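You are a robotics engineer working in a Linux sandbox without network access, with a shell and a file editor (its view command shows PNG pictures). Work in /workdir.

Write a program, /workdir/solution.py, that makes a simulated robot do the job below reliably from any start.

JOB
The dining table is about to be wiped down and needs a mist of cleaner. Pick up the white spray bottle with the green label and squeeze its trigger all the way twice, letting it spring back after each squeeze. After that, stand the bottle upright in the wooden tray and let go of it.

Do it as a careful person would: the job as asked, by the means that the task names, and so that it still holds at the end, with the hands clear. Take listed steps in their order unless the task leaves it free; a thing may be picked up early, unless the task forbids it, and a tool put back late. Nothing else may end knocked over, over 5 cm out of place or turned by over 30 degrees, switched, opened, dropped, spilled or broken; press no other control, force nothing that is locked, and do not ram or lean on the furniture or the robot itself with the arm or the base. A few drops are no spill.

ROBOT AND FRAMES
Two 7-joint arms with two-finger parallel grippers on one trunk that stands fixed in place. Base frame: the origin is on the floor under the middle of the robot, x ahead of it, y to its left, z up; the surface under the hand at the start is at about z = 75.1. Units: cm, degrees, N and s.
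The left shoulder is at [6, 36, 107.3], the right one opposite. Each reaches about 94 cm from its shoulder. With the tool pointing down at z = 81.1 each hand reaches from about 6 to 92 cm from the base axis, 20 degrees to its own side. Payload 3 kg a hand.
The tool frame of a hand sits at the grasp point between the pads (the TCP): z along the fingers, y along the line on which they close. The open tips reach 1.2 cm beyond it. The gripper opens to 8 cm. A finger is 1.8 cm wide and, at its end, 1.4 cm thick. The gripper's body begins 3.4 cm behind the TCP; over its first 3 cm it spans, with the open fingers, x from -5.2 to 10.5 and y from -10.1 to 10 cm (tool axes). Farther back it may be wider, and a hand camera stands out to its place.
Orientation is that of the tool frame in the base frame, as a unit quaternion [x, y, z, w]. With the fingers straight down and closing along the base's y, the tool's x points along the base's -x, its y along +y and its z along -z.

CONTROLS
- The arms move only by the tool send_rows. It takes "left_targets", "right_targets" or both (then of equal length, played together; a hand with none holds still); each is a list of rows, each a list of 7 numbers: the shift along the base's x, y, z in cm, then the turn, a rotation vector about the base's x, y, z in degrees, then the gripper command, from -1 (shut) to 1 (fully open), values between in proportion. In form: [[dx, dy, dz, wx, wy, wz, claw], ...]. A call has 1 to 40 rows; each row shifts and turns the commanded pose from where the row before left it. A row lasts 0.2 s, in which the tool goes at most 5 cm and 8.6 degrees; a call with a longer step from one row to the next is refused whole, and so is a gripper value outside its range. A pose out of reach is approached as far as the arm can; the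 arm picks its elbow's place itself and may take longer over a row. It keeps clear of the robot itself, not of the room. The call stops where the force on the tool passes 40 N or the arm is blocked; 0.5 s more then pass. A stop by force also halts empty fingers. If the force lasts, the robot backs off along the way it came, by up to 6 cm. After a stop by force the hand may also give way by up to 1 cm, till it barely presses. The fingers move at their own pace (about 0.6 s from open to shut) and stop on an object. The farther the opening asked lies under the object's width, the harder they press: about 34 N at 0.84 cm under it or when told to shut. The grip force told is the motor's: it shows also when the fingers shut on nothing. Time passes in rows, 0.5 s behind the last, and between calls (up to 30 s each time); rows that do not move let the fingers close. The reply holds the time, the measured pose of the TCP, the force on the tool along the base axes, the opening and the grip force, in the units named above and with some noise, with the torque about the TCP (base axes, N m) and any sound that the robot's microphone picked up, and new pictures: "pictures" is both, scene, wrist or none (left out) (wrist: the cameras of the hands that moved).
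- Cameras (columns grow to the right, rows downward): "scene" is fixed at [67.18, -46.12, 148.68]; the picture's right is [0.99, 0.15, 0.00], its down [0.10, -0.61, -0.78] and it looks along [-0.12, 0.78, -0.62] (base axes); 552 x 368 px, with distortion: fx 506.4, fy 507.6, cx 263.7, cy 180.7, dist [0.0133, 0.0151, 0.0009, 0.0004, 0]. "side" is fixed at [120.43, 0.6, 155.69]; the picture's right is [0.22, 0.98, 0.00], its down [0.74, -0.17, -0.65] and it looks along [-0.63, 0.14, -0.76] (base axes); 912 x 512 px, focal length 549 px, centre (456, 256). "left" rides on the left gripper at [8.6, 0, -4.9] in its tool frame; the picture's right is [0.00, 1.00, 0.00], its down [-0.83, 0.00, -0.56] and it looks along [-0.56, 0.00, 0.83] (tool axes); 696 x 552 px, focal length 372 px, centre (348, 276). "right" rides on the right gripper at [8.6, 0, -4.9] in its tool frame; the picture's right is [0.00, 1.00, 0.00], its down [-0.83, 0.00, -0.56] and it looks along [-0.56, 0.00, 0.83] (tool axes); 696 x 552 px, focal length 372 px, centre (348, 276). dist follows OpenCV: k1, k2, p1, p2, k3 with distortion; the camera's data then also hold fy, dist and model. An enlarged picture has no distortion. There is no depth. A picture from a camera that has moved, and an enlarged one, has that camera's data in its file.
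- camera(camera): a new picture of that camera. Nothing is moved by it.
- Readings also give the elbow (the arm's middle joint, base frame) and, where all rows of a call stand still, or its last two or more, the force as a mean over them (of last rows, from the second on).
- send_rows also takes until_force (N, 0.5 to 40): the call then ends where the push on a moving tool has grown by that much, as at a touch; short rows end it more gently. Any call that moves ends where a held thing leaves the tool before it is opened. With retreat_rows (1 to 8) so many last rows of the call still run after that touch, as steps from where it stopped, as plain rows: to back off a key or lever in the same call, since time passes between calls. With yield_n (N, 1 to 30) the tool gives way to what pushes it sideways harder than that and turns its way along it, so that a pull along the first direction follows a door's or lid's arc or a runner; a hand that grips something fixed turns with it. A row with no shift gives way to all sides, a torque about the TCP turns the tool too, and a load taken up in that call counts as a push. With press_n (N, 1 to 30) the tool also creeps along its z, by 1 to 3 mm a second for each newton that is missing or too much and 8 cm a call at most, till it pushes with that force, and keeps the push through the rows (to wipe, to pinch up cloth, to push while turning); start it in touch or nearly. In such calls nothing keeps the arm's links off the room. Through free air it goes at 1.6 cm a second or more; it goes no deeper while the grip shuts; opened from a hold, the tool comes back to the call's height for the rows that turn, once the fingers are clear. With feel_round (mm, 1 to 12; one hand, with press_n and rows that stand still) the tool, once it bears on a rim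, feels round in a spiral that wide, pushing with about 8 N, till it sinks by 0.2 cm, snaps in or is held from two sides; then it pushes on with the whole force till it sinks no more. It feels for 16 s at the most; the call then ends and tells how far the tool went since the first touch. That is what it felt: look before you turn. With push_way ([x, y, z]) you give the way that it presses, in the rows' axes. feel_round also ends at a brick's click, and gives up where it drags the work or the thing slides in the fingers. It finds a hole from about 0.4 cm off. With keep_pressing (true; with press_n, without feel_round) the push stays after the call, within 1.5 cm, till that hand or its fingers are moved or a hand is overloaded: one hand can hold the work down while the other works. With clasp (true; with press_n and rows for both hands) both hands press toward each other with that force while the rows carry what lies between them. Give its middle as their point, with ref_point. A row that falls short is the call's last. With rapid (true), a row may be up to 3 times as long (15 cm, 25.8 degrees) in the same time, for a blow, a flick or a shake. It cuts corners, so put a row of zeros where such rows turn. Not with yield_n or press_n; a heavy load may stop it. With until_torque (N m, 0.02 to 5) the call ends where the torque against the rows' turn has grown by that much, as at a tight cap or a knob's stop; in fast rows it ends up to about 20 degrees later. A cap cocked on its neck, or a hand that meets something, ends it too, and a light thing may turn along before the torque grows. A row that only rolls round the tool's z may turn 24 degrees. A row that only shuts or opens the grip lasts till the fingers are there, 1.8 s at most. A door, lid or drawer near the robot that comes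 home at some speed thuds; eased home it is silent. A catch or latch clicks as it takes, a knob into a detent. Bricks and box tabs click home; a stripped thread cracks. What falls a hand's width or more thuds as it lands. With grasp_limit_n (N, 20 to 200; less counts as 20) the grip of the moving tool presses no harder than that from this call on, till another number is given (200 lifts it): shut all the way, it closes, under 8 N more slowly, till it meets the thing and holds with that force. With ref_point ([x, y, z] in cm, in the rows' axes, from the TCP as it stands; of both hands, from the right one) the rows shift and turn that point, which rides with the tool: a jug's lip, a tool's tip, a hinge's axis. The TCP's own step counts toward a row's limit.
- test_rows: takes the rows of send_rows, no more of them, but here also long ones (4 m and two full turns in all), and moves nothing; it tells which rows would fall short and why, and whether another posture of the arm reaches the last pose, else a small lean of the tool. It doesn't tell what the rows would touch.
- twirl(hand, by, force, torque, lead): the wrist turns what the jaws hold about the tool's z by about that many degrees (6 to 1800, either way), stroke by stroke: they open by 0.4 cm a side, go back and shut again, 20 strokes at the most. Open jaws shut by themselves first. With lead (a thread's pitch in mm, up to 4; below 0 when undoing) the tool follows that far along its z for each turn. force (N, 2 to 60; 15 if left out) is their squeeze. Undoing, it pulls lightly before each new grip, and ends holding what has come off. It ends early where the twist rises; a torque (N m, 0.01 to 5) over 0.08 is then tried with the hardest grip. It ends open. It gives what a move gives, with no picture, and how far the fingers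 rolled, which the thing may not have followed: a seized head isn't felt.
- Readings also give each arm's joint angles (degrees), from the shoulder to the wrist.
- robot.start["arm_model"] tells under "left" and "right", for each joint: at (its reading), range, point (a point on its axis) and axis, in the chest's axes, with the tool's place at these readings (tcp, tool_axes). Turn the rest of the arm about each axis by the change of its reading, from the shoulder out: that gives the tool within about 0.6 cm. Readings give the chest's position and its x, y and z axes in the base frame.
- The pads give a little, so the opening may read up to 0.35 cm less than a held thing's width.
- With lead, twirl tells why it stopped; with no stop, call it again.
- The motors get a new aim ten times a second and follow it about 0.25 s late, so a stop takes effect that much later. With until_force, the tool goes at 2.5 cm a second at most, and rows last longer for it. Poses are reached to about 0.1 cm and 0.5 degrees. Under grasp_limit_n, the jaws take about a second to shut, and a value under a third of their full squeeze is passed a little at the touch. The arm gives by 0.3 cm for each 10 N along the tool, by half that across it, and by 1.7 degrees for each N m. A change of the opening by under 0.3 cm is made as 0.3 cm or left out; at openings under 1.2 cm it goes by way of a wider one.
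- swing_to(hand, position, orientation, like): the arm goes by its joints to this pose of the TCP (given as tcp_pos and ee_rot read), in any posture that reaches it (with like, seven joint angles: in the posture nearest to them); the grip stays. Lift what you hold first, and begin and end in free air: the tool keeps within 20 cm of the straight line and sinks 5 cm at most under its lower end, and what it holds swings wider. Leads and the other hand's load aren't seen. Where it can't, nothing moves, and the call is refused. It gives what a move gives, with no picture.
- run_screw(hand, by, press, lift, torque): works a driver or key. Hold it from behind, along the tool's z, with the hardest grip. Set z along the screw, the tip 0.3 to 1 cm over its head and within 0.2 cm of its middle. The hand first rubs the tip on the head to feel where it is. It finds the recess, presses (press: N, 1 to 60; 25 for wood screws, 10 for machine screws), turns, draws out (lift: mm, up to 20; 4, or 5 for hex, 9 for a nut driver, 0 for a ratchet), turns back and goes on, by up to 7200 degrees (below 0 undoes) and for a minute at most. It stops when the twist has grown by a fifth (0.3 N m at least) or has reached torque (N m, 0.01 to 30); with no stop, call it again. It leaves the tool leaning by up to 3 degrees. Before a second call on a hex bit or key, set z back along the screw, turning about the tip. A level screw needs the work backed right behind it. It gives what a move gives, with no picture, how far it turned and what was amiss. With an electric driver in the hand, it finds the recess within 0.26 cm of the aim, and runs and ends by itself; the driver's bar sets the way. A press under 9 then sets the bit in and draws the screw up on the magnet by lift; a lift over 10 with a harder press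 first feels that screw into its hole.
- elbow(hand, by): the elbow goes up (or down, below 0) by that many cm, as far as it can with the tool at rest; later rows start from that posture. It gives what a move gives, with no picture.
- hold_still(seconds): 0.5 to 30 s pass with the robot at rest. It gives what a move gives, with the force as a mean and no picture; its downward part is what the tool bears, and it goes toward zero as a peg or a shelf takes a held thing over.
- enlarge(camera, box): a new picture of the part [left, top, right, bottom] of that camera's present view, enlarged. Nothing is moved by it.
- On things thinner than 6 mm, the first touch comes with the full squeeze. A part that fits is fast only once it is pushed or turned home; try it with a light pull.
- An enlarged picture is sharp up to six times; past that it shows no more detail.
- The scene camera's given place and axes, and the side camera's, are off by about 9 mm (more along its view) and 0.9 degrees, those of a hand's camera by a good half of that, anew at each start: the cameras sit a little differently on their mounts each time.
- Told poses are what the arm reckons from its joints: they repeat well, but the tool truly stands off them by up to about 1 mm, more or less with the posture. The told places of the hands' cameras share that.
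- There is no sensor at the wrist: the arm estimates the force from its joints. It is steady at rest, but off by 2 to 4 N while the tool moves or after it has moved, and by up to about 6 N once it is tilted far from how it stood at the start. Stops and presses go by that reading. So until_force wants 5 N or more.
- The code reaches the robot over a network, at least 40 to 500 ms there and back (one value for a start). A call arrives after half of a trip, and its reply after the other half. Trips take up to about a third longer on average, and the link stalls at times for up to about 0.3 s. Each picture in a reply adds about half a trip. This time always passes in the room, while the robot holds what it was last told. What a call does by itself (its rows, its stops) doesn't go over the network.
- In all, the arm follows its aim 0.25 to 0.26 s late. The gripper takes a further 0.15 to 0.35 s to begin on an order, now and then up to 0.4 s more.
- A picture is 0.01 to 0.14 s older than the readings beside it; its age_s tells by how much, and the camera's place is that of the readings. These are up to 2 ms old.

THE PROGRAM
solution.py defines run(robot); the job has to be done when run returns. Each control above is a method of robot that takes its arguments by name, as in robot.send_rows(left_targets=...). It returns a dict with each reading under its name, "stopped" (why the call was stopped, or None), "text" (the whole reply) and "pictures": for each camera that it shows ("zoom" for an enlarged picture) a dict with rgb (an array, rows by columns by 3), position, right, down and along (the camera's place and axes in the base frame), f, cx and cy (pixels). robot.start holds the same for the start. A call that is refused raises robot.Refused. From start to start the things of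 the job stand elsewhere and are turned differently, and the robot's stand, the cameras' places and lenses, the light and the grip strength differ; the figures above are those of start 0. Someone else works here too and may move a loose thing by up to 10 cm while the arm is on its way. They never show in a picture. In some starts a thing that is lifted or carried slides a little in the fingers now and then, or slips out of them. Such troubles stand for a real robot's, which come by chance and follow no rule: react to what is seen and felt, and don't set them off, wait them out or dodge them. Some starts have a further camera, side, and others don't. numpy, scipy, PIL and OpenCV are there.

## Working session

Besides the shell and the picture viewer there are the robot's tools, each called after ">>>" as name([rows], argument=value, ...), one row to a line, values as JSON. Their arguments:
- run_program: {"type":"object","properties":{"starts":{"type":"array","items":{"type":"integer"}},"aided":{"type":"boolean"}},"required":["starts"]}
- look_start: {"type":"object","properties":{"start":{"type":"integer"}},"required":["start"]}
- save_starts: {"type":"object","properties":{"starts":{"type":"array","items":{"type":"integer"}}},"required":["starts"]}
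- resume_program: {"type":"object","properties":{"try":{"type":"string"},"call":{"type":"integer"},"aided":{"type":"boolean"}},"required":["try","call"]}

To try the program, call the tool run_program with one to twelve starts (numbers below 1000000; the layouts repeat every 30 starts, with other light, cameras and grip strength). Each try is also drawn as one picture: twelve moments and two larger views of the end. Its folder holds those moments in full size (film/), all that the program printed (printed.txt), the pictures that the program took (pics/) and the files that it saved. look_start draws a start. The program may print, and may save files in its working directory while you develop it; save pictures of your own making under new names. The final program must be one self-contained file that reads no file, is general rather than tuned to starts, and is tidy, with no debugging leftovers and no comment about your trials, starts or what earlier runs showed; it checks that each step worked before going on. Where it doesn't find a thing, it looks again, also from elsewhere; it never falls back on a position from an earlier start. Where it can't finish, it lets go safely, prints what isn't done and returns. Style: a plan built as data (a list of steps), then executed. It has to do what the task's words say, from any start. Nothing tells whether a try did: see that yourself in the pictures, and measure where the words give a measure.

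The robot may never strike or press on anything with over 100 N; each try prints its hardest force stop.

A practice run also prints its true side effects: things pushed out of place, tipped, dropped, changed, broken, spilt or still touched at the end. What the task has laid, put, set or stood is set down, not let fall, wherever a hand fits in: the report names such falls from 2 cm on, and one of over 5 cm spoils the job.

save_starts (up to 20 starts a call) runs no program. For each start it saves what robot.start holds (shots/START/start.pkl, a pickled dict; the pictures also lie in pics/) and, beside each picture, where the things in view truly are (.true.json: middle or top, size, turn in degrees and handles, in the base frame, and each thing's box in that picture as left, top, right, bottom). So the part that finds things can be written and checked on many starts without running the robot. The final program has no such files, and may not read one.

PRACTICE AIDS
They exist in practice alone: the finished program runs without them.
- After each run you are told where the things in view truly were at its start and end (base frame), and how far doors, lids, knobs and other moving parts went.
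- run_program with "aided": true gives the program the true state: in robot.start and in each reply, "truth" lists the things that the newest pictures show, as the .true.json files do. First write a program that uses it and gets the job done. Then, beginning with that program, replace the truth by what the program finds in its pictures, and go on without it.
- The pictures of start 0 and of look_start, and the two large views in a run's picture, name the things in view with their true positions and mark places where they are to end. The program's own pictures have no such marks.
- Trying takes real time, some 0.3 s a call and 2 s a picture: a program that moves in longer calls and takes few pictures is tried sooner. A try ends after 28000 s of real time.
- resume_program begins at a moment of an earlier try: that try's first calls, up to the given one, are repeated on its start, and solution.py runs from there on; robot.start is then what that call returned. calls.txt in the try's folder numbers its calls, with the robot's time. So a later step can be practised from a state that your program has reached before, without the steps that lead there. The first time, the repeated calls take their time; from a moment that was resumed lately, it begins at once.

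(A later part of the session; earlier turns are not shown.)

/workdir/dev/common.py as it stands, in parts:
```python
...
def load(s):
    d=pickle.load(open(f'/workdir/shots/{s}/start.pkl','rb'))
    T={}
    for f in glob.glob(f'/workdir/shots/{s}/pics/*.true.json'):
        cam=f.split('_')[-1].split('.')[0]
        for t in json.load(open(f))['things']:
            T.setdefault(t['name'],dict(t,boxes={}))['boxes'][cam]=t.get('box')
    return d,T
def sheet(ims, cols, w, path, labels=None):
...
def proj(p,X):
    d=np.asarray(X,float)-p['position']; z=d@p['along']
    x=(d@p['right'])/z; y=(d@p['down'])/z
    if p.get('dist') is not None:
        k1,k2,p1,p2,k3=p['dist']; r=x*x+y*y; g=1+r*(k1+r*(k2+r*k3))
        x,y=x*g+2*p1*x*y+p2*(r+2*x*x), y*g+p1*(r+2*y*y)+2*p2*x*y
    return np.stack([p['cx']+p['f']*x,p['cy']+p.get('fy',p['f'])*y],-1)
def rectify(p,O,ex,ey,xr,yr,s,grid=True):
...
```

>>> run_program(starts=[1,2,4,5,6,7], aided=true)

```text
start 1: the program ran to its end; ended at 77 s after 43 calls; force stops 0; side effects: none; picture: runs/005_start1/film.png
truly, at the start (base frame, cm): spray bottle middle [47.6, -21.2, 88.6], turned -175.0 degrees; spray bottle trigger middle [51.3, -20.9, 97.6], turned to -0.0 degrees (shut 0.0, open 20.0); wooden tray middle [65.6, 15.7, 78.2], turned 2.0 degrees; dirty fork middle [52.0, -48.0, 76.2], turned -8.0 degrees; used plate middle [53.5, -62.0, 76.1], turned -90.0 degrees
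truly, at the end (base frame, cm): spray bottle middle [67.3, 15.6, 89.5], turned 180.0 degrees; spray bottle trigger middle [71.0, 15.6, 98.5], turned to -0.0 degrees (shut 0.0, open 20.0); wooden tray middle [65.6, 15.7, 78.2], turned 2.0 degrees; dirty fork middle [52.0, -48.0, 76.2], turned -8.0 degrees
truly, parts that move: spray bottle trigger turns from 0 (shut) to 20 (open) degrees: -0 at the start, -0 to 20 on the way, -0 at the end
] F [4.3, 0.0, -7.1] [-4.4, 0.4, 1.3] gap 2.4 5.4 7.1 [54, 25, -52, 126, 106, 102, -139]
TR low w5.4 [([58.1, -9.9, 96.7], -180.0, 4, None), ([60.7, -9.9, 105.8], None, None, 11.5)]
  ! ['stopped in row 1 (right hand): the held thing left the tool; the commanded pose is now the measured one']
  58.1 right [58.3, -10.2, 103.3, 90.0, 90.0] F [0.7, -1.1, -5.3] [-3.7, -1.0, -0.2] gap 2.4 4.87 9.2 [54, 25, -51, 126, 106, 102, -139]
TR low w5.0 [([58.3, -9.8, 96.7], -180.0, 4, None), ([60.6, -9.9, 105.9], None, None, 18.8)]
  59.5 right [58.3, -10.2, 103.3, 90.0, 90.0] F [0.6, -0.8, -6.3] [-3.2, -0.5, 0.6] gap 2.4 4.78 18.5 [54, 25, -51, 126, 106, 102, -139]
TR low w4.6 [([58.3, -9.8, 96.7], -180.0, 4, None), ([60.5, -9.9, 105.9], None, None, 20.0)]
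  60.6 right [58.3, -10.2, 103.2, 90.0, 90.0] F [0.6, -0.7, -7.0] [-2.5, -0.2, 1.0] gap 2.4 4.73 36.3 [54, 25, -51, 126, 106, 102, -139]
TR low w0 [([58.3, -9.8, 96.6], -180.0, 4, None), ([60.5, -9.9, 105.9], None, None, 20.0)]
  62.0 right [58.3, -10.2, 103.3, 90.1, 90.2] F [0.3, -0.2, -6.9] [-1.4, -0.6, 1.3] gap 2.4 7.99 0.2 [54, 25, -51, 126, 106, 102, -140]
TR low w8 [([58.2, -9.8, 96.7], -180.0, 4, None), ([61.3, -9.9, 105.9], None, None, -0.0)]
  66.2 right [50.0, -40.1, 116.0, 49.5, 19.6] F [-1.3, 0.4, -5.8] [-0.4, -0.4, 0.8] gap 2.4 7.99 0.0 [14, -30, -22, 137, 6, 60, -58]
  69.1 left [65.6, 15.8, 109.2, 0.2, 0.1] F [-0.8, -1.9, -6.0] [0.7, 1.3, 1.1] gap 2.4 7.99 38.0 [-9, 15, 31, 98, -9, 69, 25]
PIC left over [([66.4, 15.8, 97.4], -180.0, 3, None), ([69.5, 15.8, 106.6], None, None, -0.0), ([65.6, 15.7, 78.2], 2.0, 0, None)]
  71.3 left [65.6, 15.7, 102.7, -0.2, 0.2] F [-0.4, 0.2, -6.3] [-0.7, 0.4, 1.5] gap 2.4 7.99 37.7 [-11, 19, 33, 104, -12, 61, 26]
TR low [([66.5, 15.6, 91.0], 180.0, 4, None), ([69.6, 15.7, 100.2], None, None, -0.0)]
  ! ["stopped in row 7 (left hand): the force on the tool changed by as much as was asked; the commanded pose now lies on the row's line, as far along as the tool got"]
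  73.5 left [65.6, 15.7, 101.4, -0.2, 0.1] F [-0.6, -0.1, -3.8] [0.4, 0.0, 1.4] gap 2.4 7.99 38.0 [-11, 20, 33, 104, -12, 59, 26]
  75.3 left [65.6, 15.7, 101.4, -0.2, 0.1] F [-0.7, -2.9, -0.9] [0.4, 0.9, 1.7] gap 7.97 7.99 0.0 [-11, 20, 33, 104, -12, 59, 26]
  76.8 left [65.5, 15.7, 110.2, 0.2, 0.0] F [-0.5, -0.2, -0.3] [0.5, 0.2, 1.5] gap 7.97 7.99 0.0 [-11, 15, 33, 96, -9, 71, 25]
PIC left put [([67.3, 15.6, 89.5], 180.0, 0, None), ([71.0, 15.6, 98.5], None, None, -0.0), ([65.6, 15.7, 78.2], 2.0, 0, None)]

start 2: the program ran to its end; ended at 88 s after 43 calls; force stops 0; side effects: none; picture: runs/005_start2/film.png
truly, at the start (base frame, cm): spray bottle middle [59.8, -1.4, 88.6], turned 34.0 degrees; spray bottle trigger middle [56.8, -3.4, 97.6], turned to -0.0 degrees (shut 0.0, open 20.0); wooden tray middle [74.2, 33.5, 78.2], turned 83.0 degrees; dirty fork middle [52.0, -34.7, 76.2], turned -8.0 degrees
truly, at the end (base frame, cm): spray bottle middle [74.5, 33.6, 89.5], turned -180.0 degrees; spray bottle trigger middle [78.2, 33.6, 98.5], turned to -0.0 degrees (shut 0.0, open 20.0); wooden tray middle [74.2, 33.5, 78.2], turned 83.0 degrees; dirty fork middle [52.0, -34.7, 76.2], turned -8.0 degrees; used plate middle [53.5, -48.7, 76.1], turned -90.0 degrees
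truly, parts that move: spray bottle trigger turns from 0 (shut) to 20 (open) degrees: -0 at the start, -0 to 20 on the way, -0 at the end
.1, 89.8] F [1.1, 1.4, -4.1] [0.2, -1.2, 0.3] gap 2.41 5.25 10.1 [122, -43, -107, 126, 70, 53, -138]
TR low w5.4 [([57.7, -10.0, 96.6], 180.0, 2, None), ([60.5, -10.0, 105.7], None, None, 14.7)]
  ! ['stopped in row 1 (right hand): the held thing left the tool; the commanded pose is now the measured one']
  65.8 right [58.1, -10.2, 103.4, 90.1, 89.8] F [3.1, 1.6, -6.1] [-2.0, -1.6, 0.6] gap 2.41 4.88 12.8 [122, -43, -107, 126, 70, 53, -138]
TR low w5.0 [([57.8, -9.9, 96.6], 180.0, 2, None), ([60.4, -10.0, 105.7], None, None, 20.0)]
  67.3 right [58.2, -10.2, 103.3, 90.0, 89.7] F [-0.4, 0.4, -6.3] [0.3, -1.5, 1.3] gap 2.41 4.88 18.6 [122, -43, -107, 126, 70, 53, -138]
TR low w4.6 [([57.8, -10.0, 96.6], 180.0, 2, None), ([60.4, -10.0, 105.7], None, None, 20.0)]
  68.5 right [58.2, -10.2, 103.4, 90.0, 89.8] F [0.2, 1.5, -5.4] [-0.8, -0.9, 1.3] gap 2.41 4.85 35.3 [122, -43, -107, 126, 70, 53, -138]
TR low w0 [([57.9, -10.0, 96.6], 180.0, 2, None), ([60.4, -10.0, 105.8], None, None, 20.0)]
  69.9 right [58.2, -10.2, 103.3, 90.0, 90.0] F [-0.7, 2.2, -6.7] [2.0, -0.8, 0.0] gap 2.41 7.99 0.0 [122, -43, -107, 126, 70, 53, -138]
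TR low w8 [([57.8, -9.9, 96.6], 180.0, 2, None), ([61.2, -10.0, 105.7], None, None, -0.0)]
  74.2 right [50.0, -40.0, 116.0, 50.0, 19.6] F [-0.1, 0.0, -6.4] [0.6, 0.4, -0.6] gap 2.41 7.99 0.1 [15, -30, -23, 137, 6, 60, -58]
  78.9 left [74.2, 33.3, 109.2, 0.2, 0.2] F [-1.2, -0.3, -4.9] [2.1, 0.7, -0.4] gap 2.41 7.99 36.7 [9, 24, -9, 83, 4, 73, 0]
PIC left over [([74.5, 33.3, 97.4], -180.0, 1, None), ([77.9, 33.4, 106.5], None, None, -0.0), ([74.2, 33.5, 78.2], 83.0, 0, None)]
  81.1 left [74.2, 33.6, 102.6, -0.2, -0.3] F [-0.1, 0.5, -6.4] [2.6, 0.7, -0.5] gap 2.41 7.99 36.9 [9, 26, -9, 89, 4, 65, -1]
TR low [([74.3, 33.6, 90.9], 180.0, 1, None), ([77.8, 33.6, 100.0], None, None, -0.0)]
  ! ["stopped in row 8 (left hand): the force on the tool changed by as much as was asked; the commanded pose now lies on the row's line, as far along as the tool got"]
  83.5 left [74.2, 33.6, 101.3, 0.2, -0.3] F [-0.6, 1.7, -1.9] [1.1, 0.1, -0.7] gap 2.41 7.99 37.3 [9, 27, -9, 90, 4, 64, 0]
  85.3 left [74.2, 33.5, 101.2, 0.1, 0.0] F [-0.7, 0.3, 3.1] [1.4, 0.4, -1.0] gap 7.99 7.99 0.1 [9, 27, -8, 90, 4, 63, 0]
  86.9 left [74.1, 33.5, 110.2, 0.2, -0.1] F [0.1, 1.0, 1.3] [1.9, 1.1, -1.0] gap 7.99 7.99 0.2 [9, 24, -8, 82, 4, 75, 0]
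PIC left put [([74.5, 33.6, 89.5], -180.0, 0, None), ([78.2, 33.6, 98.5], None, None, -0.0), ([74.2, 33.5, 78.2], 83.0, 0, None)]

start 4: the program ran to its end; ended at 44 s after 24 calls; force stops 0; side effects: spray tipped; spray on the floor; spray was dropped, not set down; spray bottle was let fall 86 cm into its place; picture: runs/005_start4/film.png
truly, at the start (base frame, cm): spray bottle middle [49.6, -15.4, 88.6], turned -15.0 degrees; spray bottle trigger middle [46.0, -14.5, 97.6], turned to -0.0 degrees (shut 0.0, open 20.0); wooden tray middle [78.4, 30.0, 78.2], turned -96.0 degrees
truly, at the end (base frame, cm): spray bottle middle [43.7, 6.4, 3.8], turned 73.0 degrees; spray bottle trigger middle [51.2, 0.2, 3.4], turned to -0.0 degrees (shut 0.0, open 20.0); wooden tray middle [78.4, 30.0, 78.2], turned -96.0 degrees
truly, parts that move: spray bottle trigger turns from 0 (shut) to 20 (open) degrees: -0 at the start, -0 to -0 on the way, -0 at the end
[1.2, 0.8, 1.3] [1.4, 1.1, 0.9] gap 7.99 7.99 0.1 [5, 0, 8, 83, 3, 109, 13]
PIC left survey1 [([49.6, -15.4, 88.6], -15.0, 0, None), ([46.0, -14.5, 97.6], None, None, -0.0), ([78.4, 30.0, 78.2], -96.0, 0, None)]
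PIC right survey1 [([49.6, -15.4, 88.6], -15.0, 0, None), ([46.0, -14.5, 97.6], None, None, -0.0), ([78.4, 30.0, 78.2], -96.0, 0, None)]
  15.3 left [61.9, 42.0, 122.0, -70.3, -0.1] F [-0.3, 0.4, 0.7] [0.8, 0.9, 1.8] gap 7.99 7.99 0.1 [-1, 0, -6, 96, 0, 84, -76]
  17.7 right [62.0, -33.9, 122.1, 70.0, 0.1] F [0.2, -0.8, 0.8] [-0.4, -0.9, 1.3] gap 7.99 7.99 0.1 [1, 0, 2, 97, 0, 83, -68]
PIC left survey2 [([49.6, -15.4, 88.6], -15.0, 0, None), ([46.0, -14.5, 97.6], None, None, -0.0), ([78.4, 30.0, 78.2], -96.0, 0, None)]
PIC right survey2 [([49.6, -15.4, 88.6], -15.0, 0, None), ([46.0, -14.5, 97.6], None, None, -0.0), ([78.4, 30.0, 78.2], -96.0, 0, None)]
  21.2 left [42.2, 45.9, 119.8, -0.1, 0.5] F [1.2, -1.0, -0.5] [-1.4, -1.1, 0.2] gap 7.99 7.99 0.0 [-12, -34, -3, 132, -1, 81, -14]
  24.1 right [42.0, -46.0, 120.0, 0.0, 0.0] F [1.5, -1.0, 0.7] [0.1, 0.8, 3.3] gap 7.99 7.99 0.2 [-13, -34, -2, 132, -1, 82, -15]
GRIP ('left', 0, 0)
  30.4 left [49.6, -15.4, 109.3, -194.9, 0.0] F [1.1, 0.4, 1.2] [-0.7, 1.4, 2.0] gap 7.99 7.99 0.1 [35, 23, 18, 85, -8, 73, -141]
PIC left hover [([49.6, -15.4, 88.6], -15.0, 0, None), ([46.0, -14.5, 97.6], None, None, -0.0), ([78.4, 30.0, 78.2], -96.0, 0, None)]
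  32.3 left [49.6, -15.4, 100.3, -194.8, 0.0] F [-0.6, 0.5, 1.6] [-0.8, 1.5, 2.1] gap 7.99 7.99 0.1 [34, 27, 18, 93, -9, 62, -140]
TR at [([49.6, -15.4, 88.6], -15.0, 0, None), ([46.0, -14.5, 97.6], None, None, -0.0)]
  33.8 left [49.6, -15.4, 100.3, -194.8, 0.0] F [0.1, 0.1, 1.7] [-0.8, 1.5, 2.1] gap 2.41 7.99 30.1 [34, 27, 18, 93, -9, 62, -140]
  35.6 left [49.6, -15.4, 108.3, -194.8, 0.1] F [-1.0, 1.6, -6.6] [-0.4, 1.4, 2.0] gap 2.41 7.99 30.3 [34, 23, 20, 86, -8, 72, -140]
TR lifted [([49.5, -15.4, 96.6], -15.0, 0, None), ([46.0, -14.5, 105.6], None, None, -0.0)]
  ! ['stopped in row 39 (left hand): the held thing left the tool; the commanded pose is now the measured one']
  44.0 left [57.0, -10.0, 108.4, 0.3, 0.0] F [0.3, 1.1, -0.8] [-0.9, 0.4, 2.1] gap 0.0 7.99 22.9 [48, 25, -8, 82, 3, 73, 41]
LOST
PIC scene lost [([33.7, -2.7, 57.9], -12.0, 131, None), ([37.8, -4.5, 49.2], None, None, -0.0), ([78.4, 30.0, 78.2], -96.0, 0, None)]
PIC left lost [([32.9, 2.5, 16.3], 94.0, 54, None), ([40.3, -2.4, 20.3], None, None, -0.0), ([78.4, 30.0, 78.2], -96.0, 0, None)]

start 5: the program ran to its end; ended at 56 s after 36 calls; force stops 0; side effects: spray bottle was let fall 4 cm into its place; picture: runs/005_start5/film.png
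truly, at the start (base frame, cm): spray bottle middle [74.0, -17.5, 88.6], turned 82.0 degrees; spray bottle trigger middle [73.4, -21.1, 97.6], turned to -0.0 degrees (shut 0.0, open 20.0); wooden tray middle [74.2, 26.7, 78.2], turned 154.0 degrees
truly, at the end (base frame, cm): spray bottle middle [57.9, -12.1, 88.6], turned 150.0 degrees; spray bottle trigger middle [61.1, -13.9, 97.6], turned to -0.0 degrees (shut 0.0, open 20.0); wooden tray middle [74.2, 26.7, 78.2], turned 154.0 degrees
truly, parts that move: spray bottle trigger turns from 0 (shut) to 20 (open) degrees: -0 at the start, -0 to -0 on the way, -0 at the end
e), ([73.5, -21.0, 105.7], None, None, -0.0)]
  34.4 right [58.1, -12.0, 108.3, 150.0, 0.0] F [-1.0, -1.0, -0.6] [0.5, 0.0, -8.3] gap 8.0 2.39 34.6 [1, 4, 24, 112, -2, 64, -124]
PIC right over [([58.1, -12.0, 96.6], 150.0, 0, None), ([61.2, -13.8, 105.6], None, None, -0.0), ([74.2, 26.7, 78.2], 154.0, 0, None)]
  36.1 right [57.9, -12.0, 101.8, 150.0, 0.0] F [-0.6, -1.7, 0.3] [0.9, 0.8, -7.4] gap 8.0 2.39 33.6 [2, 8, 24, 118, -4, 55, -122]
TR low [([57.9, -12.0, 90.1], 150.0, 0, None), ([61.0, -13.8, 99.1], None, None, -0.0)]
  ! ["stopped in row 8 (right hand): the force on the tool changed by as much as was asked; the commanded pose now lies on the row's line, as far along as the tool got"]
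  38.4 right [58.1, -12.0, 100.3, 150.0, 0.1] F [0.5, -1.3, 0.8] [0.4, 0.3, -6.2] gap 8.0 2.39 33.9 [2, 9, 24, 118, -4, 54, -122]
  40.0 right [58.0, -12.0, 100.4, 150.5, -0.1] F [0.7, -1.3, 0.7] [0.5, 0.5, -0.6] gap 8.0 7.96 0.0 [2, 9, 24, 118, -4, 53, -122]
  41.4 right [58.0, -12.0, 109.3, 149.9, -0.2] F [1.4, -2.4, 1.6] [0.2, 1.7, -3.1] gap 8.0 7.96 0.1 [1, 4, 24, 111, -2, 65, -124]
PIC right put [([58.1, -12.0, 88.6], 150.0, 0, None), ([61.2, -13.8, 97.6], None, None, -0.0), ([74.2, 26.7, 78.2], 154.0, 0, None)]
  46.9 right [41.9, -45.9, 119.9, -0.2, 0.2] F [-0.1, -2.2, 1.8] [0.6, 2.3, -1.5] gap 8.0 7.96 0.1 [-31, -35, 12, 132, 7, 82, -22]
GRIP ('left', 0, 0)
  50.8 left [58.1, -12.1, 109.2, -29.9, -0.0] F [-1.1, -0.3, 0.8] [0.1, 1.4, -0.4] gap 8.0 7.96 0.0 [22, 33, 29, 73, -16, 78, 21]
PIC left hover [([58.1, -12.0, 88.6], 150.0, 0, None), ([61.2, -13.8, 97.6], None, None, -0.0), ([74.2, 26.7, 78.2], 154.0, 0, None)]
  52.6 left [58.1, -11.9, 100.3, -29.9, 0.1] F [-1.1, -0.7, 0.2] [-0.1, 1.2, -0.3] gap 8.0 7.96 0.1 [22, 35, 28, 83, -17, 66, 22]
TR at [([58.1, -12.0, 88.6], 150.0, 0, None), ([61.2, -13.8, 97.6], None, None, -0.0)]
  54.2 left [58.1, -11.9, 100.3, -29.9, 0.1] F [-1.8, 0.1, 0.0] [0.3, 1.2, -0.5] gap 2.39 7.96 33.8 [22, 35, 28, 83, -17, 66, 22]
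  ! ['stopped in row 6 (left hand): the held thing left the tool; the commanded pose is now the measured one']
  56.0 left [58.1, -12.0, 108.2, -30.3, 0.1] F [-1.1, -2.2, 0.1] [0.2, 1.1, -0.4] gap 0.0 7.96 26.3 [22, 32, 28, 75, -15, 76, 20]
LOST
PIC scene lost [([57.9, -12.2, 88.6], 150.0, 0, None), ([61.1, -14.1, 97.6], None, None, -0.0), ([74.2, 26.7, 78.2], 154.0, 0, None)]
PIC left lost [([57.9, -12.1, 88.6], 150.0, 0, None), ([61.1, -14.0, 97.6], None, None, -0.0), ([74.2, 26.7, 78.2], 154.0, 0, None)]

start 6: the program ran to its end; ended at 84 s after 43 calls; force stops 0; side effects: none; picture: runs/005_start6/film.png
truly, at the start (base frame, cm): spray bottle middle [54.6, -2.0, 88.6], turned 26.0 degrees; spray bottle trigger middle [51.3, -3.6, 97.6], turned to -0.0 degrees (shut 0.0, open 20.0); wooden tray middle [74.5, 23.8, 78.2], turned -8.0 degrees
truly, at the end (base frame, cm): spray bottle middle [75.2, 23.8, 89.5], turned -180.0 degrees; spray bottle trigger middle [78.8, 23.9, 98.5], turned to -0.0 degrees (shut 0.0, open 20.0); wooden tray middle [74.5, 23.8, 78.2], turned -8.0 degrees; dirty fork middle [57.0, -43.1, 76.2], turned -8.0 degrees; used plate middle [58.5, -57.1, 76.1], turned -90.0 degrees
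truly, parts that move: spray bottle trigger turns from 0 (shut) to 20 (open) degrees: -0 at the start, -0 to 20 on the way, -0 at the end
4, -6.9] [-0.2, -3.4, -3.0] gap 2.4 5.23 10.2 [119, -49, -103, 127, 64, 48, -136]
TR low w5.4 [([58.0, -10.0, 96.6], -180.0, 3, None), ([60.6, -10.0, 105.8], None, None, 15.1)]
  ! ['stopped in row 1 (right hand): the held thing left the tool; the commanded pose is now the measured one']
  64.7 right [58.3, -10.1, 103.4, 90.1, 90.1] F [2.9, 1.0, -7.4] [-3.4, -3.6, -3.2] gap 2.4 4.87 24.9 [119, -49, -103, 127, 64, 48, -136]
TR low w5.0 [([58.1, -10.0, 96.7], -180.0, 3, None), ([60.5, -10.0, 105.8], None, None, 20.0)]
  65.6 right [58.3, -10.1, 103.4, 90.1, 90.0] F [0.8, 0.5, -7.0] [-1.5, -3.6, -2.7] gap 2.4 4.9 17.7 [119, -49, -103, 127, 64, 48, -136]
TR low w4.6 [([58.1, -10.0, 96.6], -180.0, 3, None), ([60.5, -10.0, 105.8], None, None, 20.0)]
  67.0 right [58.3, -10.1, 103.4, 90.1, 90.0] F [0.9, 0.4, -7.4] [-1.7, -3.5, -2.7] gap 2.4 4.87 28.4 [119, -49, -103, 127, 64, 48, -136]
TR low w0 [([58.1, -10.0, 96.6], -180.0, 3, None), ([60.5, -10.0, 105.8], None, None, 20.0)]
  68.3 right [58.3, -10.1, 103.4, 90.1, 90.0] F [-1.0, -0.2, -7.5] [-2.2, -3.3, -2.7] gap 2.4 7.97 0.1 [119, -49, -103, 127, 64, 48, -136]
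TR low w8 [([58.0, -10.0, 96.6], -180.0, 2, None), ([61.3, -10.0, 105.8], None, None, -0.0)]
  72.5 right [50.0, -40.0, 116.0, 50.2, 20.0] F [-0.8, -0.6, -7.9] [-0.6, -0.5, 0.3] gap 2.4 7.97 0.1 [17, -30, -24, 137, 5, 60, -58]
  76.6 left [74.4, 23.8, 109.2, -0.0, 0.3] F [-1.2, -0.3, -6.8] [-0.2, -1.4, 0.9] gap 2.4 7.97 29.7 [15, 26, -7, 79, 3, 74, 8]
PIC left over [([74.9, 23.8, 97.4], -180.0, 2, None), ([78.2, 23.8, 106.6], None, None, -0.0), ([74.5, 23.8, 78.2], -8.0, 0, None)]
  78.6 left [74.6, 23.8, 102.7, 0.1, -0.3] F [-0.5, -0.6, -6.9] [-0.9, -1.3, 0.8] gap 2.4 7.97 28.7 [15, 29, -7, 85, 3, 67, 8]
TR low [([74.9, 23.8, 90.9], -180.0, 2, None), ([78.3, 23.8, 100.0], None, None, -0.0)]
  ! ["stopped in row 8 (left hand): the force on the tool changed by as much as was asked; the commanded pose now lies on the row's line, as far along as the tool got"]
  80.9 left [74.5, 23.7, 101.4, -0.0, -0.2] F [-0.3, 0.1, -5.1] [-0.3, -1.1, 0.5] gap 2.4 7.97 29.1 [15, 29, -6, 86, 3, 65, 8]
  82.4 left [74.5, 23.7, 101.4, 0.1, 0.1] F [0.1, -1.1, 0.8] [-0.3, -1.2, 0.5] gap 7.97 7.97 0.0 [15, 29, -7, 86, 3, 65, 8]
  84.0 left [74.4, 23.8, 110.1, 0.1, 0.0] F [-0.5, 0.5, 0.8] [-0.4, -0.2, -0.2] gap 7.97 7.97 0.0 [15, 27, -6, 77, 3, 76, 9]
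PIC left put [([75.2, 23.8, 89.5], -180.0, 0, None), ([78.8, 23.9, 98.5], None, None, -0.0), ([74.5, 23.8, 78.2], -8.0, 0, None)]

start 7: the program ran to its end; ended at 108 s after 56 calls; force stops 0; side effects: none; picture: runs/005_start7/film.png
truly, at the start (base frame, cm): spray bottle middle [72.8, -0.6, 88.6], turned 128.0 degrees; spray bottle trigger middle [75.0, -3.5, 97.6], turned to -0.0 degrees (shut 0.0, open 20.0); wooden tray middle [65.8, 29.5, 78.2], turned -16.0 degrees
truly, at the end (base frame, cm): spray bottle middle [67.4, 29.4, 89.5], turned -180.0 degrees; spray bottle trigger middle [71.1, 29.4, 98.5], turned to -0.0 degrees (shut 0.0, open 20.0); wooden tray middle [65.8, 29.5, 78.2], turned -16.0 degrees; dirty fork middle [52.0, -39.6, 76.2], turned -8.0 degrees; used plate middle [53.5, -53.6, 76.1], turned -90.0 degrees
truly, parts that move: spray bottle trigger turns from 0 (shut) to 20 (open) degrees: -0 at the start, -0 to 20 on the way, -0 at the end
9, -51, -103, 126, 62, 47, -135]
  83.2 right [58.4, -10.1, 103.3, 90.2, 89.9] F [7.6, 1.1, -6.2] [-6.8, 1.9, -0.3] gap 2.42 5.63 14.2 [119, -51, -102, 127, 62, 46, -135]
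TR low w5.4 [([57.8, -9.9, 96.7], -180.0, 2, None), ([60.7, -9.9, 105.8], None, None, 8.1)]
  ! ['heard: click']
  84.2 right [58.3, -10.1, 103.4, 90.4, 89.9] F [8.8, 1.4, -6.8] [-7.6, 1.5, -0.4] gap 2.42 5.14 17.2 [119, -51, -102, 127, 62, 47, -135]
TR low w5.0 [([58.0, -9.9, 96.7], -180.0, 3, None), ([60.6, -9.9, 105.9], None, None, 15.2)]
  85.8 right [58.3, -10.1, 103.3, 90.2, 89.9] F [9.1, 1.7, -4.6] [-8.9, 0.9, 0.6] gap 2.42 4.87 18.0 [119, -51, -102, 127, 62, 46, -135]
TR low w4.6 [([58.4, -9.9, 96.8], -180.0, 5, None), ([60.5, -9.8, 106.0], None, None, 18.4)]
  87.0 right [58.4, -10.1, 103.3, 90.5, 89.8] F [9.8, 2.0, -3.2] [-8.1, 0.7, -0.5] gap 2.42 4.72 35.0 [119, -51, -102, 127, 62, 46, -135]
TR low w0 [([58.6, -9.9, 96.8], -180.0, 5, None), ([60.5, -9.8, 106.1], None, None, 20.0)]
  89.8 right [58.1, -10.1, 103.2, 90.2, 89.9] F [-0.5, 0.6, -6.7] [1.1, 1.6, 0.5] gap 2.42 8.01 0.0 [119, -51, -102, 127, 62, 46, -135]
TR low w8 [([57.7, -10.1, 96.6], -180.0, 3, None), ([60.8, -10.0, 105.8], None, None, -0.0)]
  94.2 right [50.6, -40.2, 116.2, 50.5, 19.7] F [-1.0, 1.4, -6.6] [-0.3, 1.1, 1.2] gap 2.42 8.01 0.1 [18, -30, -26, 136, 4, 60, -58]
  98.8 left [65.8, 29.6, 109.2, -0.0, 0.3] F [-0.6, 1.2, -6.5] [-0.2, -1.0, 1.2] gap 2.42 8.01 35.9 [-7, 8, 14, 105, -2, 66, 8]
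PIC left over [([66.7, 29.6, 97.5], -180.0, 4, None), ([69.7, 29.6, 106.8], None, None, -0.0), ([65.8, 29.5, 78.2], -16.0, 0, None)]
  101.1 left [65.7, 29.5, 102.7, -0.1, -0.2] F [-0.5, 1.6, -7.3] [-0.7, 0.2, 2.3] gap 2.42 8.01 36.1 [-6, 12, 13, 110, -3, 58, 8]
TR low [([66.5, 29.6, 91.0], -180.0, 4, None), ([69.5, 29.6, 100.2], None, None, -0.0)]
  ! ["stopped in row 8 (left hand): the force on the tool changed by as much as was asked; the commanded pose now lies on the row's line, as far along as the tool got"]
  103.5 left [65.8, 29.4, 101.4, -0.1, -0.2] F [-0.3, -0.6, -4.3] [0.0, 0.4, 0.8] gap 2.42 8.01 36.2 [-6, 13, 13, 111, -3, 57, 8]
  105.3 left [65.8, 29.5, 101.4, 0.0, -0.1] F [-0.5, 0.1, 0.8] [-0.1, 0.4, 0.8] gap 8.01 8.01 0.0 [-6, 13, 13, 111, -3, 57, 8]
  107.0 left [65.8, 29.5, 110.2, -0.0, 0.1] F [-0.5, 0.5, -0.1] [-0.1, -0.2, 0.6] gap 8.01 8.01 0.1 [-6, 8, 13, 104, -2, 68, 8]
PIC left put [([67.4, 29.4, 89.5], -180.0, 0, None), ([71.1, 29.4, 98.5], None, None, -0.0), ([65.8, 29.5, 78.2], -16.0, 0, None)]
```

View /workdir/runs/005_start4/film.png

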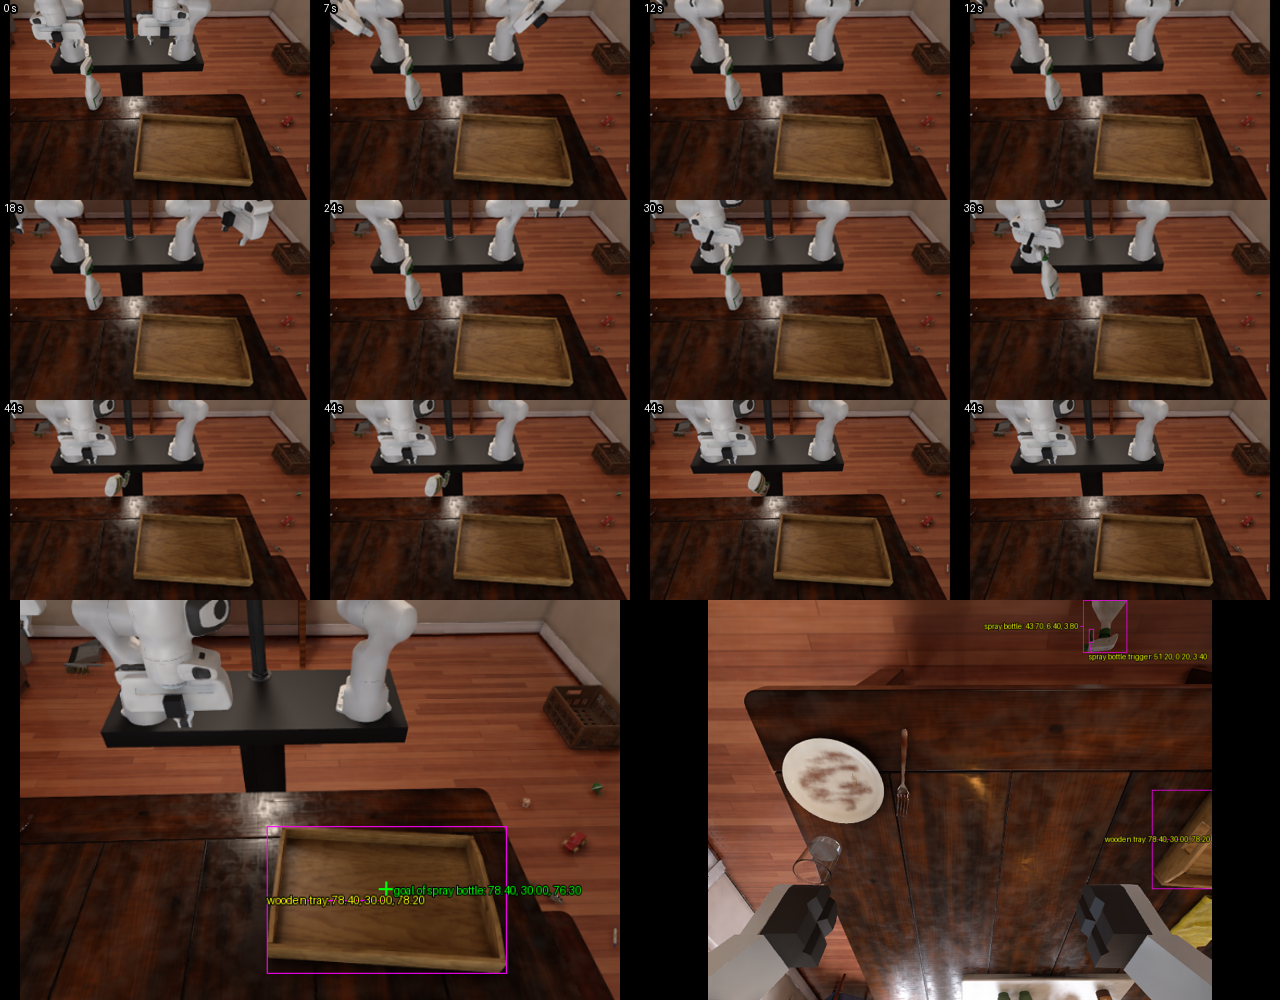

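```bash
cd /workdir; ls runs/005_start4/film; for s in 1 2 6 7; do echo == $s; grep -A14 'TR station' runs/005_start$s/printed.txt | grep -v PIC | sed -E 's/\[[-0-9, ]+\]$//; s/None,? ?//g' | cut -c1-130 | tail -9; done
```

```text
00_0s.png
01_7s.png
02_12s.png
03_12s.png
04_18s.png
05_24s.png
06_30s.png
07_36s.png
08_44s.png
09_44s.png
10_44s.png
11_44s.png
== 1
  49.0 right [58.1, -10.1, 104.4, 90.3, 89.9] F [3.1, -1.8, -7.2] [-4.9, 0.0, 1.4] gap 2.4 5.57 13.7 
TR w5.4 [([57.3, -9.9, 96.6], -180.0, 1, ), ([60.3, -9.9, 105.6], 15.1)]
  50.0 right [58.1, -10.1, 104.4, 90.2, 89.9] F [5.1, -1.6, -6.7] [-7.1, -0.5, 0.6] gap 2.4 5.33 17.7 
TR w5.0 [([57.5, -9.8, 96.6], -180.0, 1, ), ([60.2, -9.9, 105.7], 20.0)]
  51.1 right [58.1, -10.1, 104.3, 90.5, 90.0] F [4.2, -1.8, -7.3] [-7.4, -0.7, 1.0] gap 2.4 5.3 37.6 
TR w0 [([57.5, -9.8, 96.6], -180.0, 1, ), ([60.2, -9.9, 105.7], 20.0)]
  53.4 right [58.0, -10.1, 104.3, 90.4, 89.9] F [0.2, -1.5, -7.7] [-2.0, -1.1, 1.7] gap 2.4 7.99 0.1 
TR w8 [([57.1, -9.9, 96.6], -180.0, 0, ), ([60.8, -10.0, 105.6], -0.0)]
  54.5 right [58.5, -10.4, 103.4, 89.6, 90.1] F [-0.1, -1.1, -7.9] [-1.2, -1.2, 0.9] gap 2.4 7.99 0.0 
== 2
  57.0 right [58.1, -10.1, 104.3, 90.0, 90.0] F [3.0, 1.6, -7.6] [-3.8, -1.1, 2.1] gap 2.41 5.54 15.9 
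TR w5.4 [([57.3, -10.1, 96.5], 180.0, 1, ), ([60.3, -10.1, 105.6], 15.4)]
  58.0 right [58.1, -10.0, 104.3, 90.0, 90.0] F [4.9, -0.1, -7.1] [-4.3, 0.0, 1.7] gap 2.41 5.38 18.1 
TR w5.0 [([57.4, -10.1, 96.5], 180.0, 1, ), ([60.2, -10.1, 105.5], 18.9)]
  59.4 right [58.1, -10.1, 104.3, 89.9, 90.0] F [5.2, 1.1, -9.0] [-4.5, -0.7, 1.6] gap 2.41 5.31 34.8 
TR w0 [([57.4, -10.1, 96.5], 180.0, 1, ), ([60.2, -10.1, 105.6], 20.0)]
  61.2 right [58.1, -10.0, 104.3, 90.0, 90.1] F [-1.0, -0.2, -5.8] [1.1, -0.6, 1.6] gap 2.41 7.99 0.0 
TR w8 [([57.1, -10.1, 96.5], 180.0, 0, ), ([60.7, -10.1, 105.6], -0.0)]
  62.4 right [58.4, -10.3, 103.4, 90.0, 89.8] F [0.7, 1.0, -5.6] [1.7, -1.1, 3.0] gap 2.41 7.99 0.0 
== 6
  55.3 right [58.2, -10.0, 104.3, 90.3, 89.8] F [4.0, -0.4, -7.7] [-5.3, -1.4, -0.9] gap 2.4 5.62 15.0 
TR w5.4 [([57.4, -10.1, 96.6], 180.0, 1, ), ([60.3, -10.1, 105.6], 14.2)]
  56.8 right [58.1, -10.0, 104.2, 90.1, 90.0] F [5.1, 0.5, -7.3] [-6.9, -2.6, -1.4] gap 2.4 5.35 18.1 
TR w5.0 [([57.5, -10.0, 96.5], 180.0, 1, ), ([60.2, -10.0, 105.6], 19.5)]
  58.3 right [58.1, -10.0, 104.2, 90.3, 89.9] F [5.5, 0.2, -7.1] [-6.5, -3.1, -2.3] gap 2.4 5.3 28.4 
TR w0 [([57.6, -10.0, 96.6], 180.0, 1, ), ([60.2, -10.0, 105.7], 20.0)]
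  60.4 right [58.0, -10.0, 104.2, 90.2, 90.1] F [-0.7, 0.0, -7.6] [-2.1, -4.3, -1.6] gap 2.4 7.99 0.1 
TR w8 [([57.2, -10.1, 96.5], 180.0, 1, ), ([60.8, -10.1, 105.6], -0.0)]
  61.3 right [58.6, -10.2, 103.4, 89.7, 89.9] F [-0.5, 0.9, -8.4] [0.1, -2.9, -1.2] gap 2.4 7.99 0.1 
== 7
  75.1 right [58.2, -10.2, 104.4, 90.2, 90.1] F [3.7, 1.8, -6.1] [-4.6, 0.3, 0.2] gap 2.42 5.74 17.7 
TR w5.4 [([57.3, -10.0, 96.7], -180.0, 1, ), ([60.4, -9.9, 105.7], 11.4)]
  76.4 right [58.1, -10.2, 104.3, 90.4, 90.2] F [7.0, 2.2, -6.7] [-6.0, 1.9, 0.4] gap 2.42 5.35 23.1 
TR w5.0 [([57.5, -10.0, 96.7], -180.0, 1, ), ([60.2, -9.9, 105.7], 18.6)]
  77.9 right [58.1, -10.2, 104.3, 90.1, 90.2] F [5.8, 2.6, -5.1] [-4.0, 0.9, 0.1] gap 2.42 5.28 32.3 
TR w0 [([57.5, -9.9, 96.7], -180.0, 1, ), ([60.1, -9.9, 105.8], 20.0)]
  80.4 right [58.0, -10.2, 104.2, 90.1, 90.3] F [-1.1, 2.1, -7.4] [1.4, 1.8, 0.2] gap 2.42 7.98 0.2 
TR w8 [([57.0, -10.1, 96.6], 180.0, 0, ), ([60.6, -10.0, 105.7], -0.0)]
  81.7 right [58.6, -10.2, 103.4, 90.3, 90.1] F [-1.0, 1.6, -7.2] [0.4, 2.0, 0.3] gap 2.42 7.98 0.1 
```

```bash
cd /workdir/dev; ls ../runs/005_start1/pics | tr '\n' ' '; cat >> common.py <<'E'
def runpics(d):
    out=[]
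    for f in sorted(glob.glob(f'/workdir/runs/{d}/pics/*.png')):
        j=json.load(open(f[:-4]+'.json')) if os.path.exists(f[:-4]+'.json') else {}
        p={k:(np.array(v) if isinstance(v,list) else v) for k,v in j.items()}
        p['rgb']=np.ascontiguousarray(cv2.imread(f)[...,::-1]); p['cam']=f.split('_')[-1][:-4]; p['n']=int(os.path.basename(f)[:3]); out.append(p)
    return out
E
python3 -c "
from common import *
ims=[]
for s in (1,7):
    P=[p for p in runpics(f'005_start{s}') if p['n']>0][:6]
    if s==1: ims+=[p['rgb'] for p in P]
    ims+=[rectify(p,[0,0,75.1],[0,-1,0],[1,0,0],(-75,75),(15,135),3,False) for p in P]
sheet(ims,6,320,'/tmp/a.png')
"
```

```text
000_left.json 000_left.png 000_right.json 000_right.png 000_scene.json 000_scene.png 000_side.json 000_side.png 006_left.json 006_left.png 007_right.json 007_right.png 011_left.json 011_left.png 012_right.json 012_right.png 016_left.json 016_left.png 017_right.json 017_right.png 023_left.json 023_left.png 031_right.json 031_right.png 049_left.json 049_left.png 056_left.json 056_left.png 
```

View /tmp/a.png

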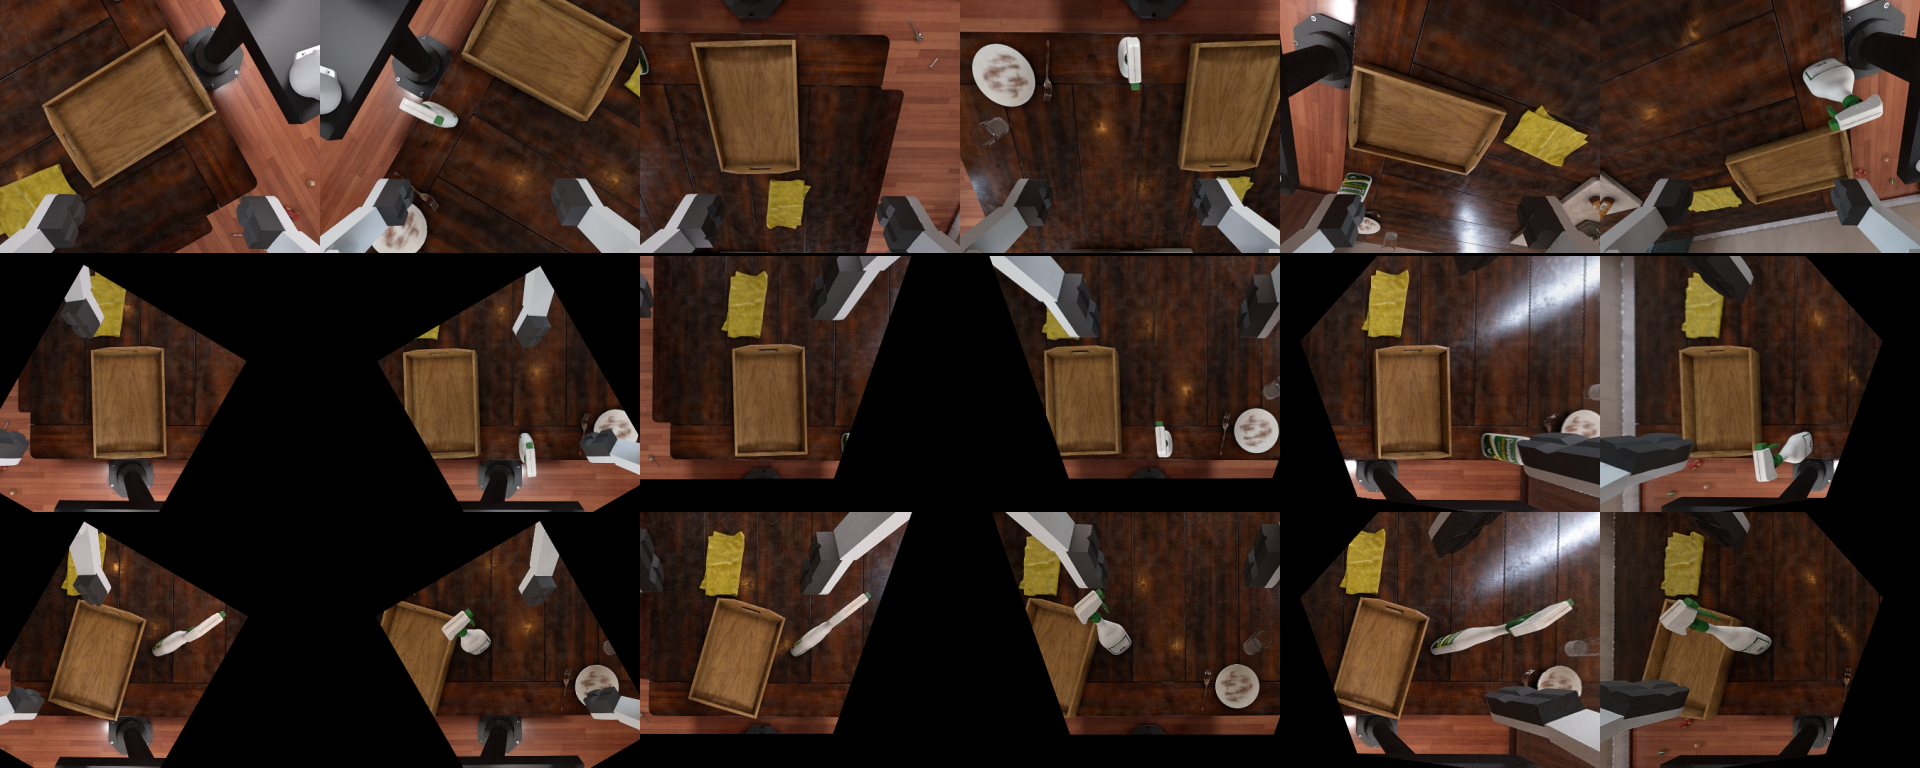

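```bash
mkdir -p /workdir/src; cd /workdir/src; cat > a_view.py <<'E'
import itertools

import cv2
import numpy as np
from scipy.optimize import least_squares
from scipy.spatial.transform import Rotation

UP = np.array([0.0, 0.0, 1.0])
SIDE = {"left": 1, "right": -1}
OTHER = {"left": "right", "right": "left"}
TABLE_Z = 75.1


def wrap(angle):
    return (angle + 180.0) % 360.0 - 180.0


def turn(axis, angle):
    """Rotation matrix about the base axis 'x', 'y' or 'z'."""
    c, s = np.cos(np.radians(angle)), np.sin(np.radians(angle))
    about_z = np.array([[c, -s, 0], [s, c, 0], [0, 0, 1]])
    return np.roll(about_z, "zxy".index(axis), axis=(0, 1))


def bearing(vector):
    return float(np.degrees(np.arctan2(vector[1], vector[0])))


def box(xs, ys, zs):
    return np.array(list(itertools.product(xs, ys, zs)), float)


def ramp(value, low, high):
    """Goes from -1 at low to +1 at high."""
    return np.clip((2 * value - low - high) / (high - low), -1, 1)


def fill_hull(image, pixels, value):
    corners = np.round(np.clip(pixels, -2e4, 2e4) * 16).astype(np.int32)
    cv2.fillConvexPoly(image, cv2.convexHull(corners), value, shift=4)


class View:
    """A picture from a hand camera, with its place and its colour classes."""

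    def __init__(self, hand, picture, fingers):
        self.hand = hand
        self.rgb = np.ascontiguousarray(picture["rgb"], dtype=np.uint8)
        self.focal = picture["f"]
        self.centre = np.array([picture["cx"], picture["cy"]]) - 0.5
        self.told_axes = np.array([picture[k] for k in ("right", "down", "along")])
        self.told_position = np.array(picture["position"], float)
        self.remount(np.zeros(6))
        self.clear = np.ones(self.rgb.shape[:2], np.uint8)
        for finger in fingers:
            fill_hull(self.clear, self.project(finger), 0)

    def remount(self, error):
        """Applies the camera's mounting error: shift (cm) and turn (degrees)."""
        self.position = self.told_position + error[:3] @ self.told_axes
        self.axes = Rotation.from_rotvec(error[3:], degrees=True).as_matrix() @ self.told_axes

    def project(self, points):
        local = (points - self.position) @ self.axes.T
        return self.centre + self.focal * local[..., :2] / np.maximum(local[..., 2:], 0.3)

    def cast(self, pixels, z):
        """The points at height z that these pixels look at."""
        rays = (pixels - self.centre) / self.focal @ self.axes[:2] + self.axes[2]
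        return self.position + rays * (z - self.position[2]) / np.minimum(rays[..., 2:], -1e-3)

    def sample(self, image, points):
        pixels = np.clip(self.project(points), -9, 9999).astype(np.float32)
        return cv2.remap(image, pixels, None, cv2.INTER_LINEAR)


def plane_grid(z, cell):
    xs, ys = np.arange(20, 125, cell), np.arange(-75, 75, cell)
    return np.stack(np.meshgrid(xs, ys, [z], indexing="ij"), -1)[:, :, 0]


def grain_matches(views):
    """Pairs of pixels that show the same spot of the table top in two views."""
    cell, half, slack = 0.16, 14, 20
    grid = plane_grid(TABLE_Z, cell)
    span = half + slack
    tops, usable = [], []
    for view in views:
        grey = np.log(view.rgb.astype(np.float32) @ np.float32([0.5, 0.35, 0.15]) + 10)
        top = view.sample(grey, grid)
        tops.append(np.tanh(6 * (cv2.GaussianBlur(top, None, 1.0) - cv2.GaussianBlur(top, None, 4.0))))
        usable.append(cv2.erode(view.sample(view.clear, grid), np.ones((2 * half + 9,) * 2, np.uint8)))
    inner = np.zeros_like(usable[0])
    inner[span:-span, span:-span] = 1
    for i, j in itertools.combinations(range(len(views)), 2):
        spots = cv2.goodFeaturesToTrack(tops[i], 400, 0.01, half, mask=usable[i] & usable[j] & inner, blockSize=17)
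        here, there = [], []
        for u, v in [] if spots is None else spots[:, 0].astype(int):
            patch = tops[i][v - half:v + half + 1, u - half:u + half + 1]
            area = tops[j][v - span:v + span + 1, u - span:u + span + 1]
            fit = cv2.matchTemplate(area, patch, cv2.TM_CCOEFF_NORMED)
            _, best, _, (c, r) = cv2.minMaxLoc(fit)
            if best < 0.65 or not (0 < r < 2 * slack and 0 < c < 2 * slack):
                continue
            before, after = fit[[r - 1, r], [c, c - 1]], fit[[r + 1, r], [c, c + 1]]
            shift = np.array([r, c]) - slack + (after - before) / (2 * (2 * best - before - after) + 1e-9)
            here.append(grid[v, u])
            there.append(grid[v, u] + cell * np.append(shift, 0))
        if here:
            yield views[i], views[i].project(np.array(here)), views[j], views[j].project(np.array(there))


def calibrate(views):
    """Finds both cameras' mounting errors and the table's height from the wood grain."""
    matches = list(grain_matches(views))
    spread = np.array(([0.4] * 3 + [0.4] * 3) * 2 + [0.3])

    def misfit(x, tolerance):
        for view in views:
            view.remount(x[:6] if view.hand == "left" else x[6:12])
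        parts = [x / spread]
        for a, in_a, b, in_b in matches:
            gap = (a.cast(in_a, TABLE_Z + x[12]) - b.cast(in_b, TABLE_Z + x[12]))[:, :2]
            size = np.sum(gap ** 2, axis=1, keepdims=True)
            parts.append((0.7 * gap / np.sqrt(size + tolerance ** 2)).ravel())
        return np.concatenate(parts)

    x = np.zeros(13)
    for tolerance in (1.0, 0.4, 0.15, 0.08):
        x = least_squares(misfit, x, args=(tolerance,), max_nfev=25).x
    r = misfit(x, 0.1)[13:].reshape(-1, 2)
    return x, len(r), int((np.linalg.norm(r, axis=1) < 0.5).sum())
E
cd ../dev; cat >> common.py <<'E'
import sys; sys.path.insert(0,'/workdir/src')
CAMP=np.array([8.6,0,-4.9]); CAMR=np.array([[0,1,0],[-0.8262,0,-0.5634],[-0.5634,0,0.8262]]).T
def toolof(p):
    R=np.array([p['right'],p['down'],p['along']]).T@CAMR.T
    return p['position']-R@CAMP,R
E
cat > t_cal.py <<'E'
from common import *
from a_view import *
import time
def mk(p,hand=None,gap=8):
    t,R=toolof(p)
    return View(hand or p['cam'],p,[t+box((-2,2),(s*(gap/2-1.2),s*(gap/2+3)),(-4,2.2))@R.T for s in (1,-1)])
if __name__=='__main__':
  np.set_printoptions(precision=2,suppress=True,linewidth=150)
  for s in (1,2,4,5,6,7):
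    V=[mk(p) for p in runpics(f'005_start{s}') if p['n']>0][:6]
    t=time.time(); print(s,*calibrate(V),round(time.time()-t,1))
E
python3 t_cal.py
```

```text
1 [-0.15 -0.13  1.09  0.05 -0.11  0.57 -0.06  0.28  0.25  0.14 -0.36  0.08 -0.03] 3034 1413 1.4
2 [-0.2   0.32 -0.33 -0.29 -0.2   0.08  0.2  -0.54 -0.17 -0.08  0.5   0.24 -0.01] 2929 1737 1.2
4 [ 0.11  0.48 -0.79  0.09 -0.38 -0.1   0.22  0.54  1.   -0.2   0.4  -0.45 -0.11] 2962 1128 1.7
5 [-0.43  0.42  0.07  0.23  0.06 -0.4   0.41 -0.07 -1.02 -0.39 -0.8  -0.27 -0.02] 2735 1200 1.5
6 [ 0.14 -0.1  -0.2  -0.26  0.17  0.24  0.36 -0.03 -0.39  0.19 -0.21 -0.47  0.02] 2796 1404 1.3
7 [-0.11  0.36 -0.12  0.06  0.17  0.88  0.24 -0.17  0.04  0.43  0.18 -0.   -0.02] 3010 1227 1.6
```

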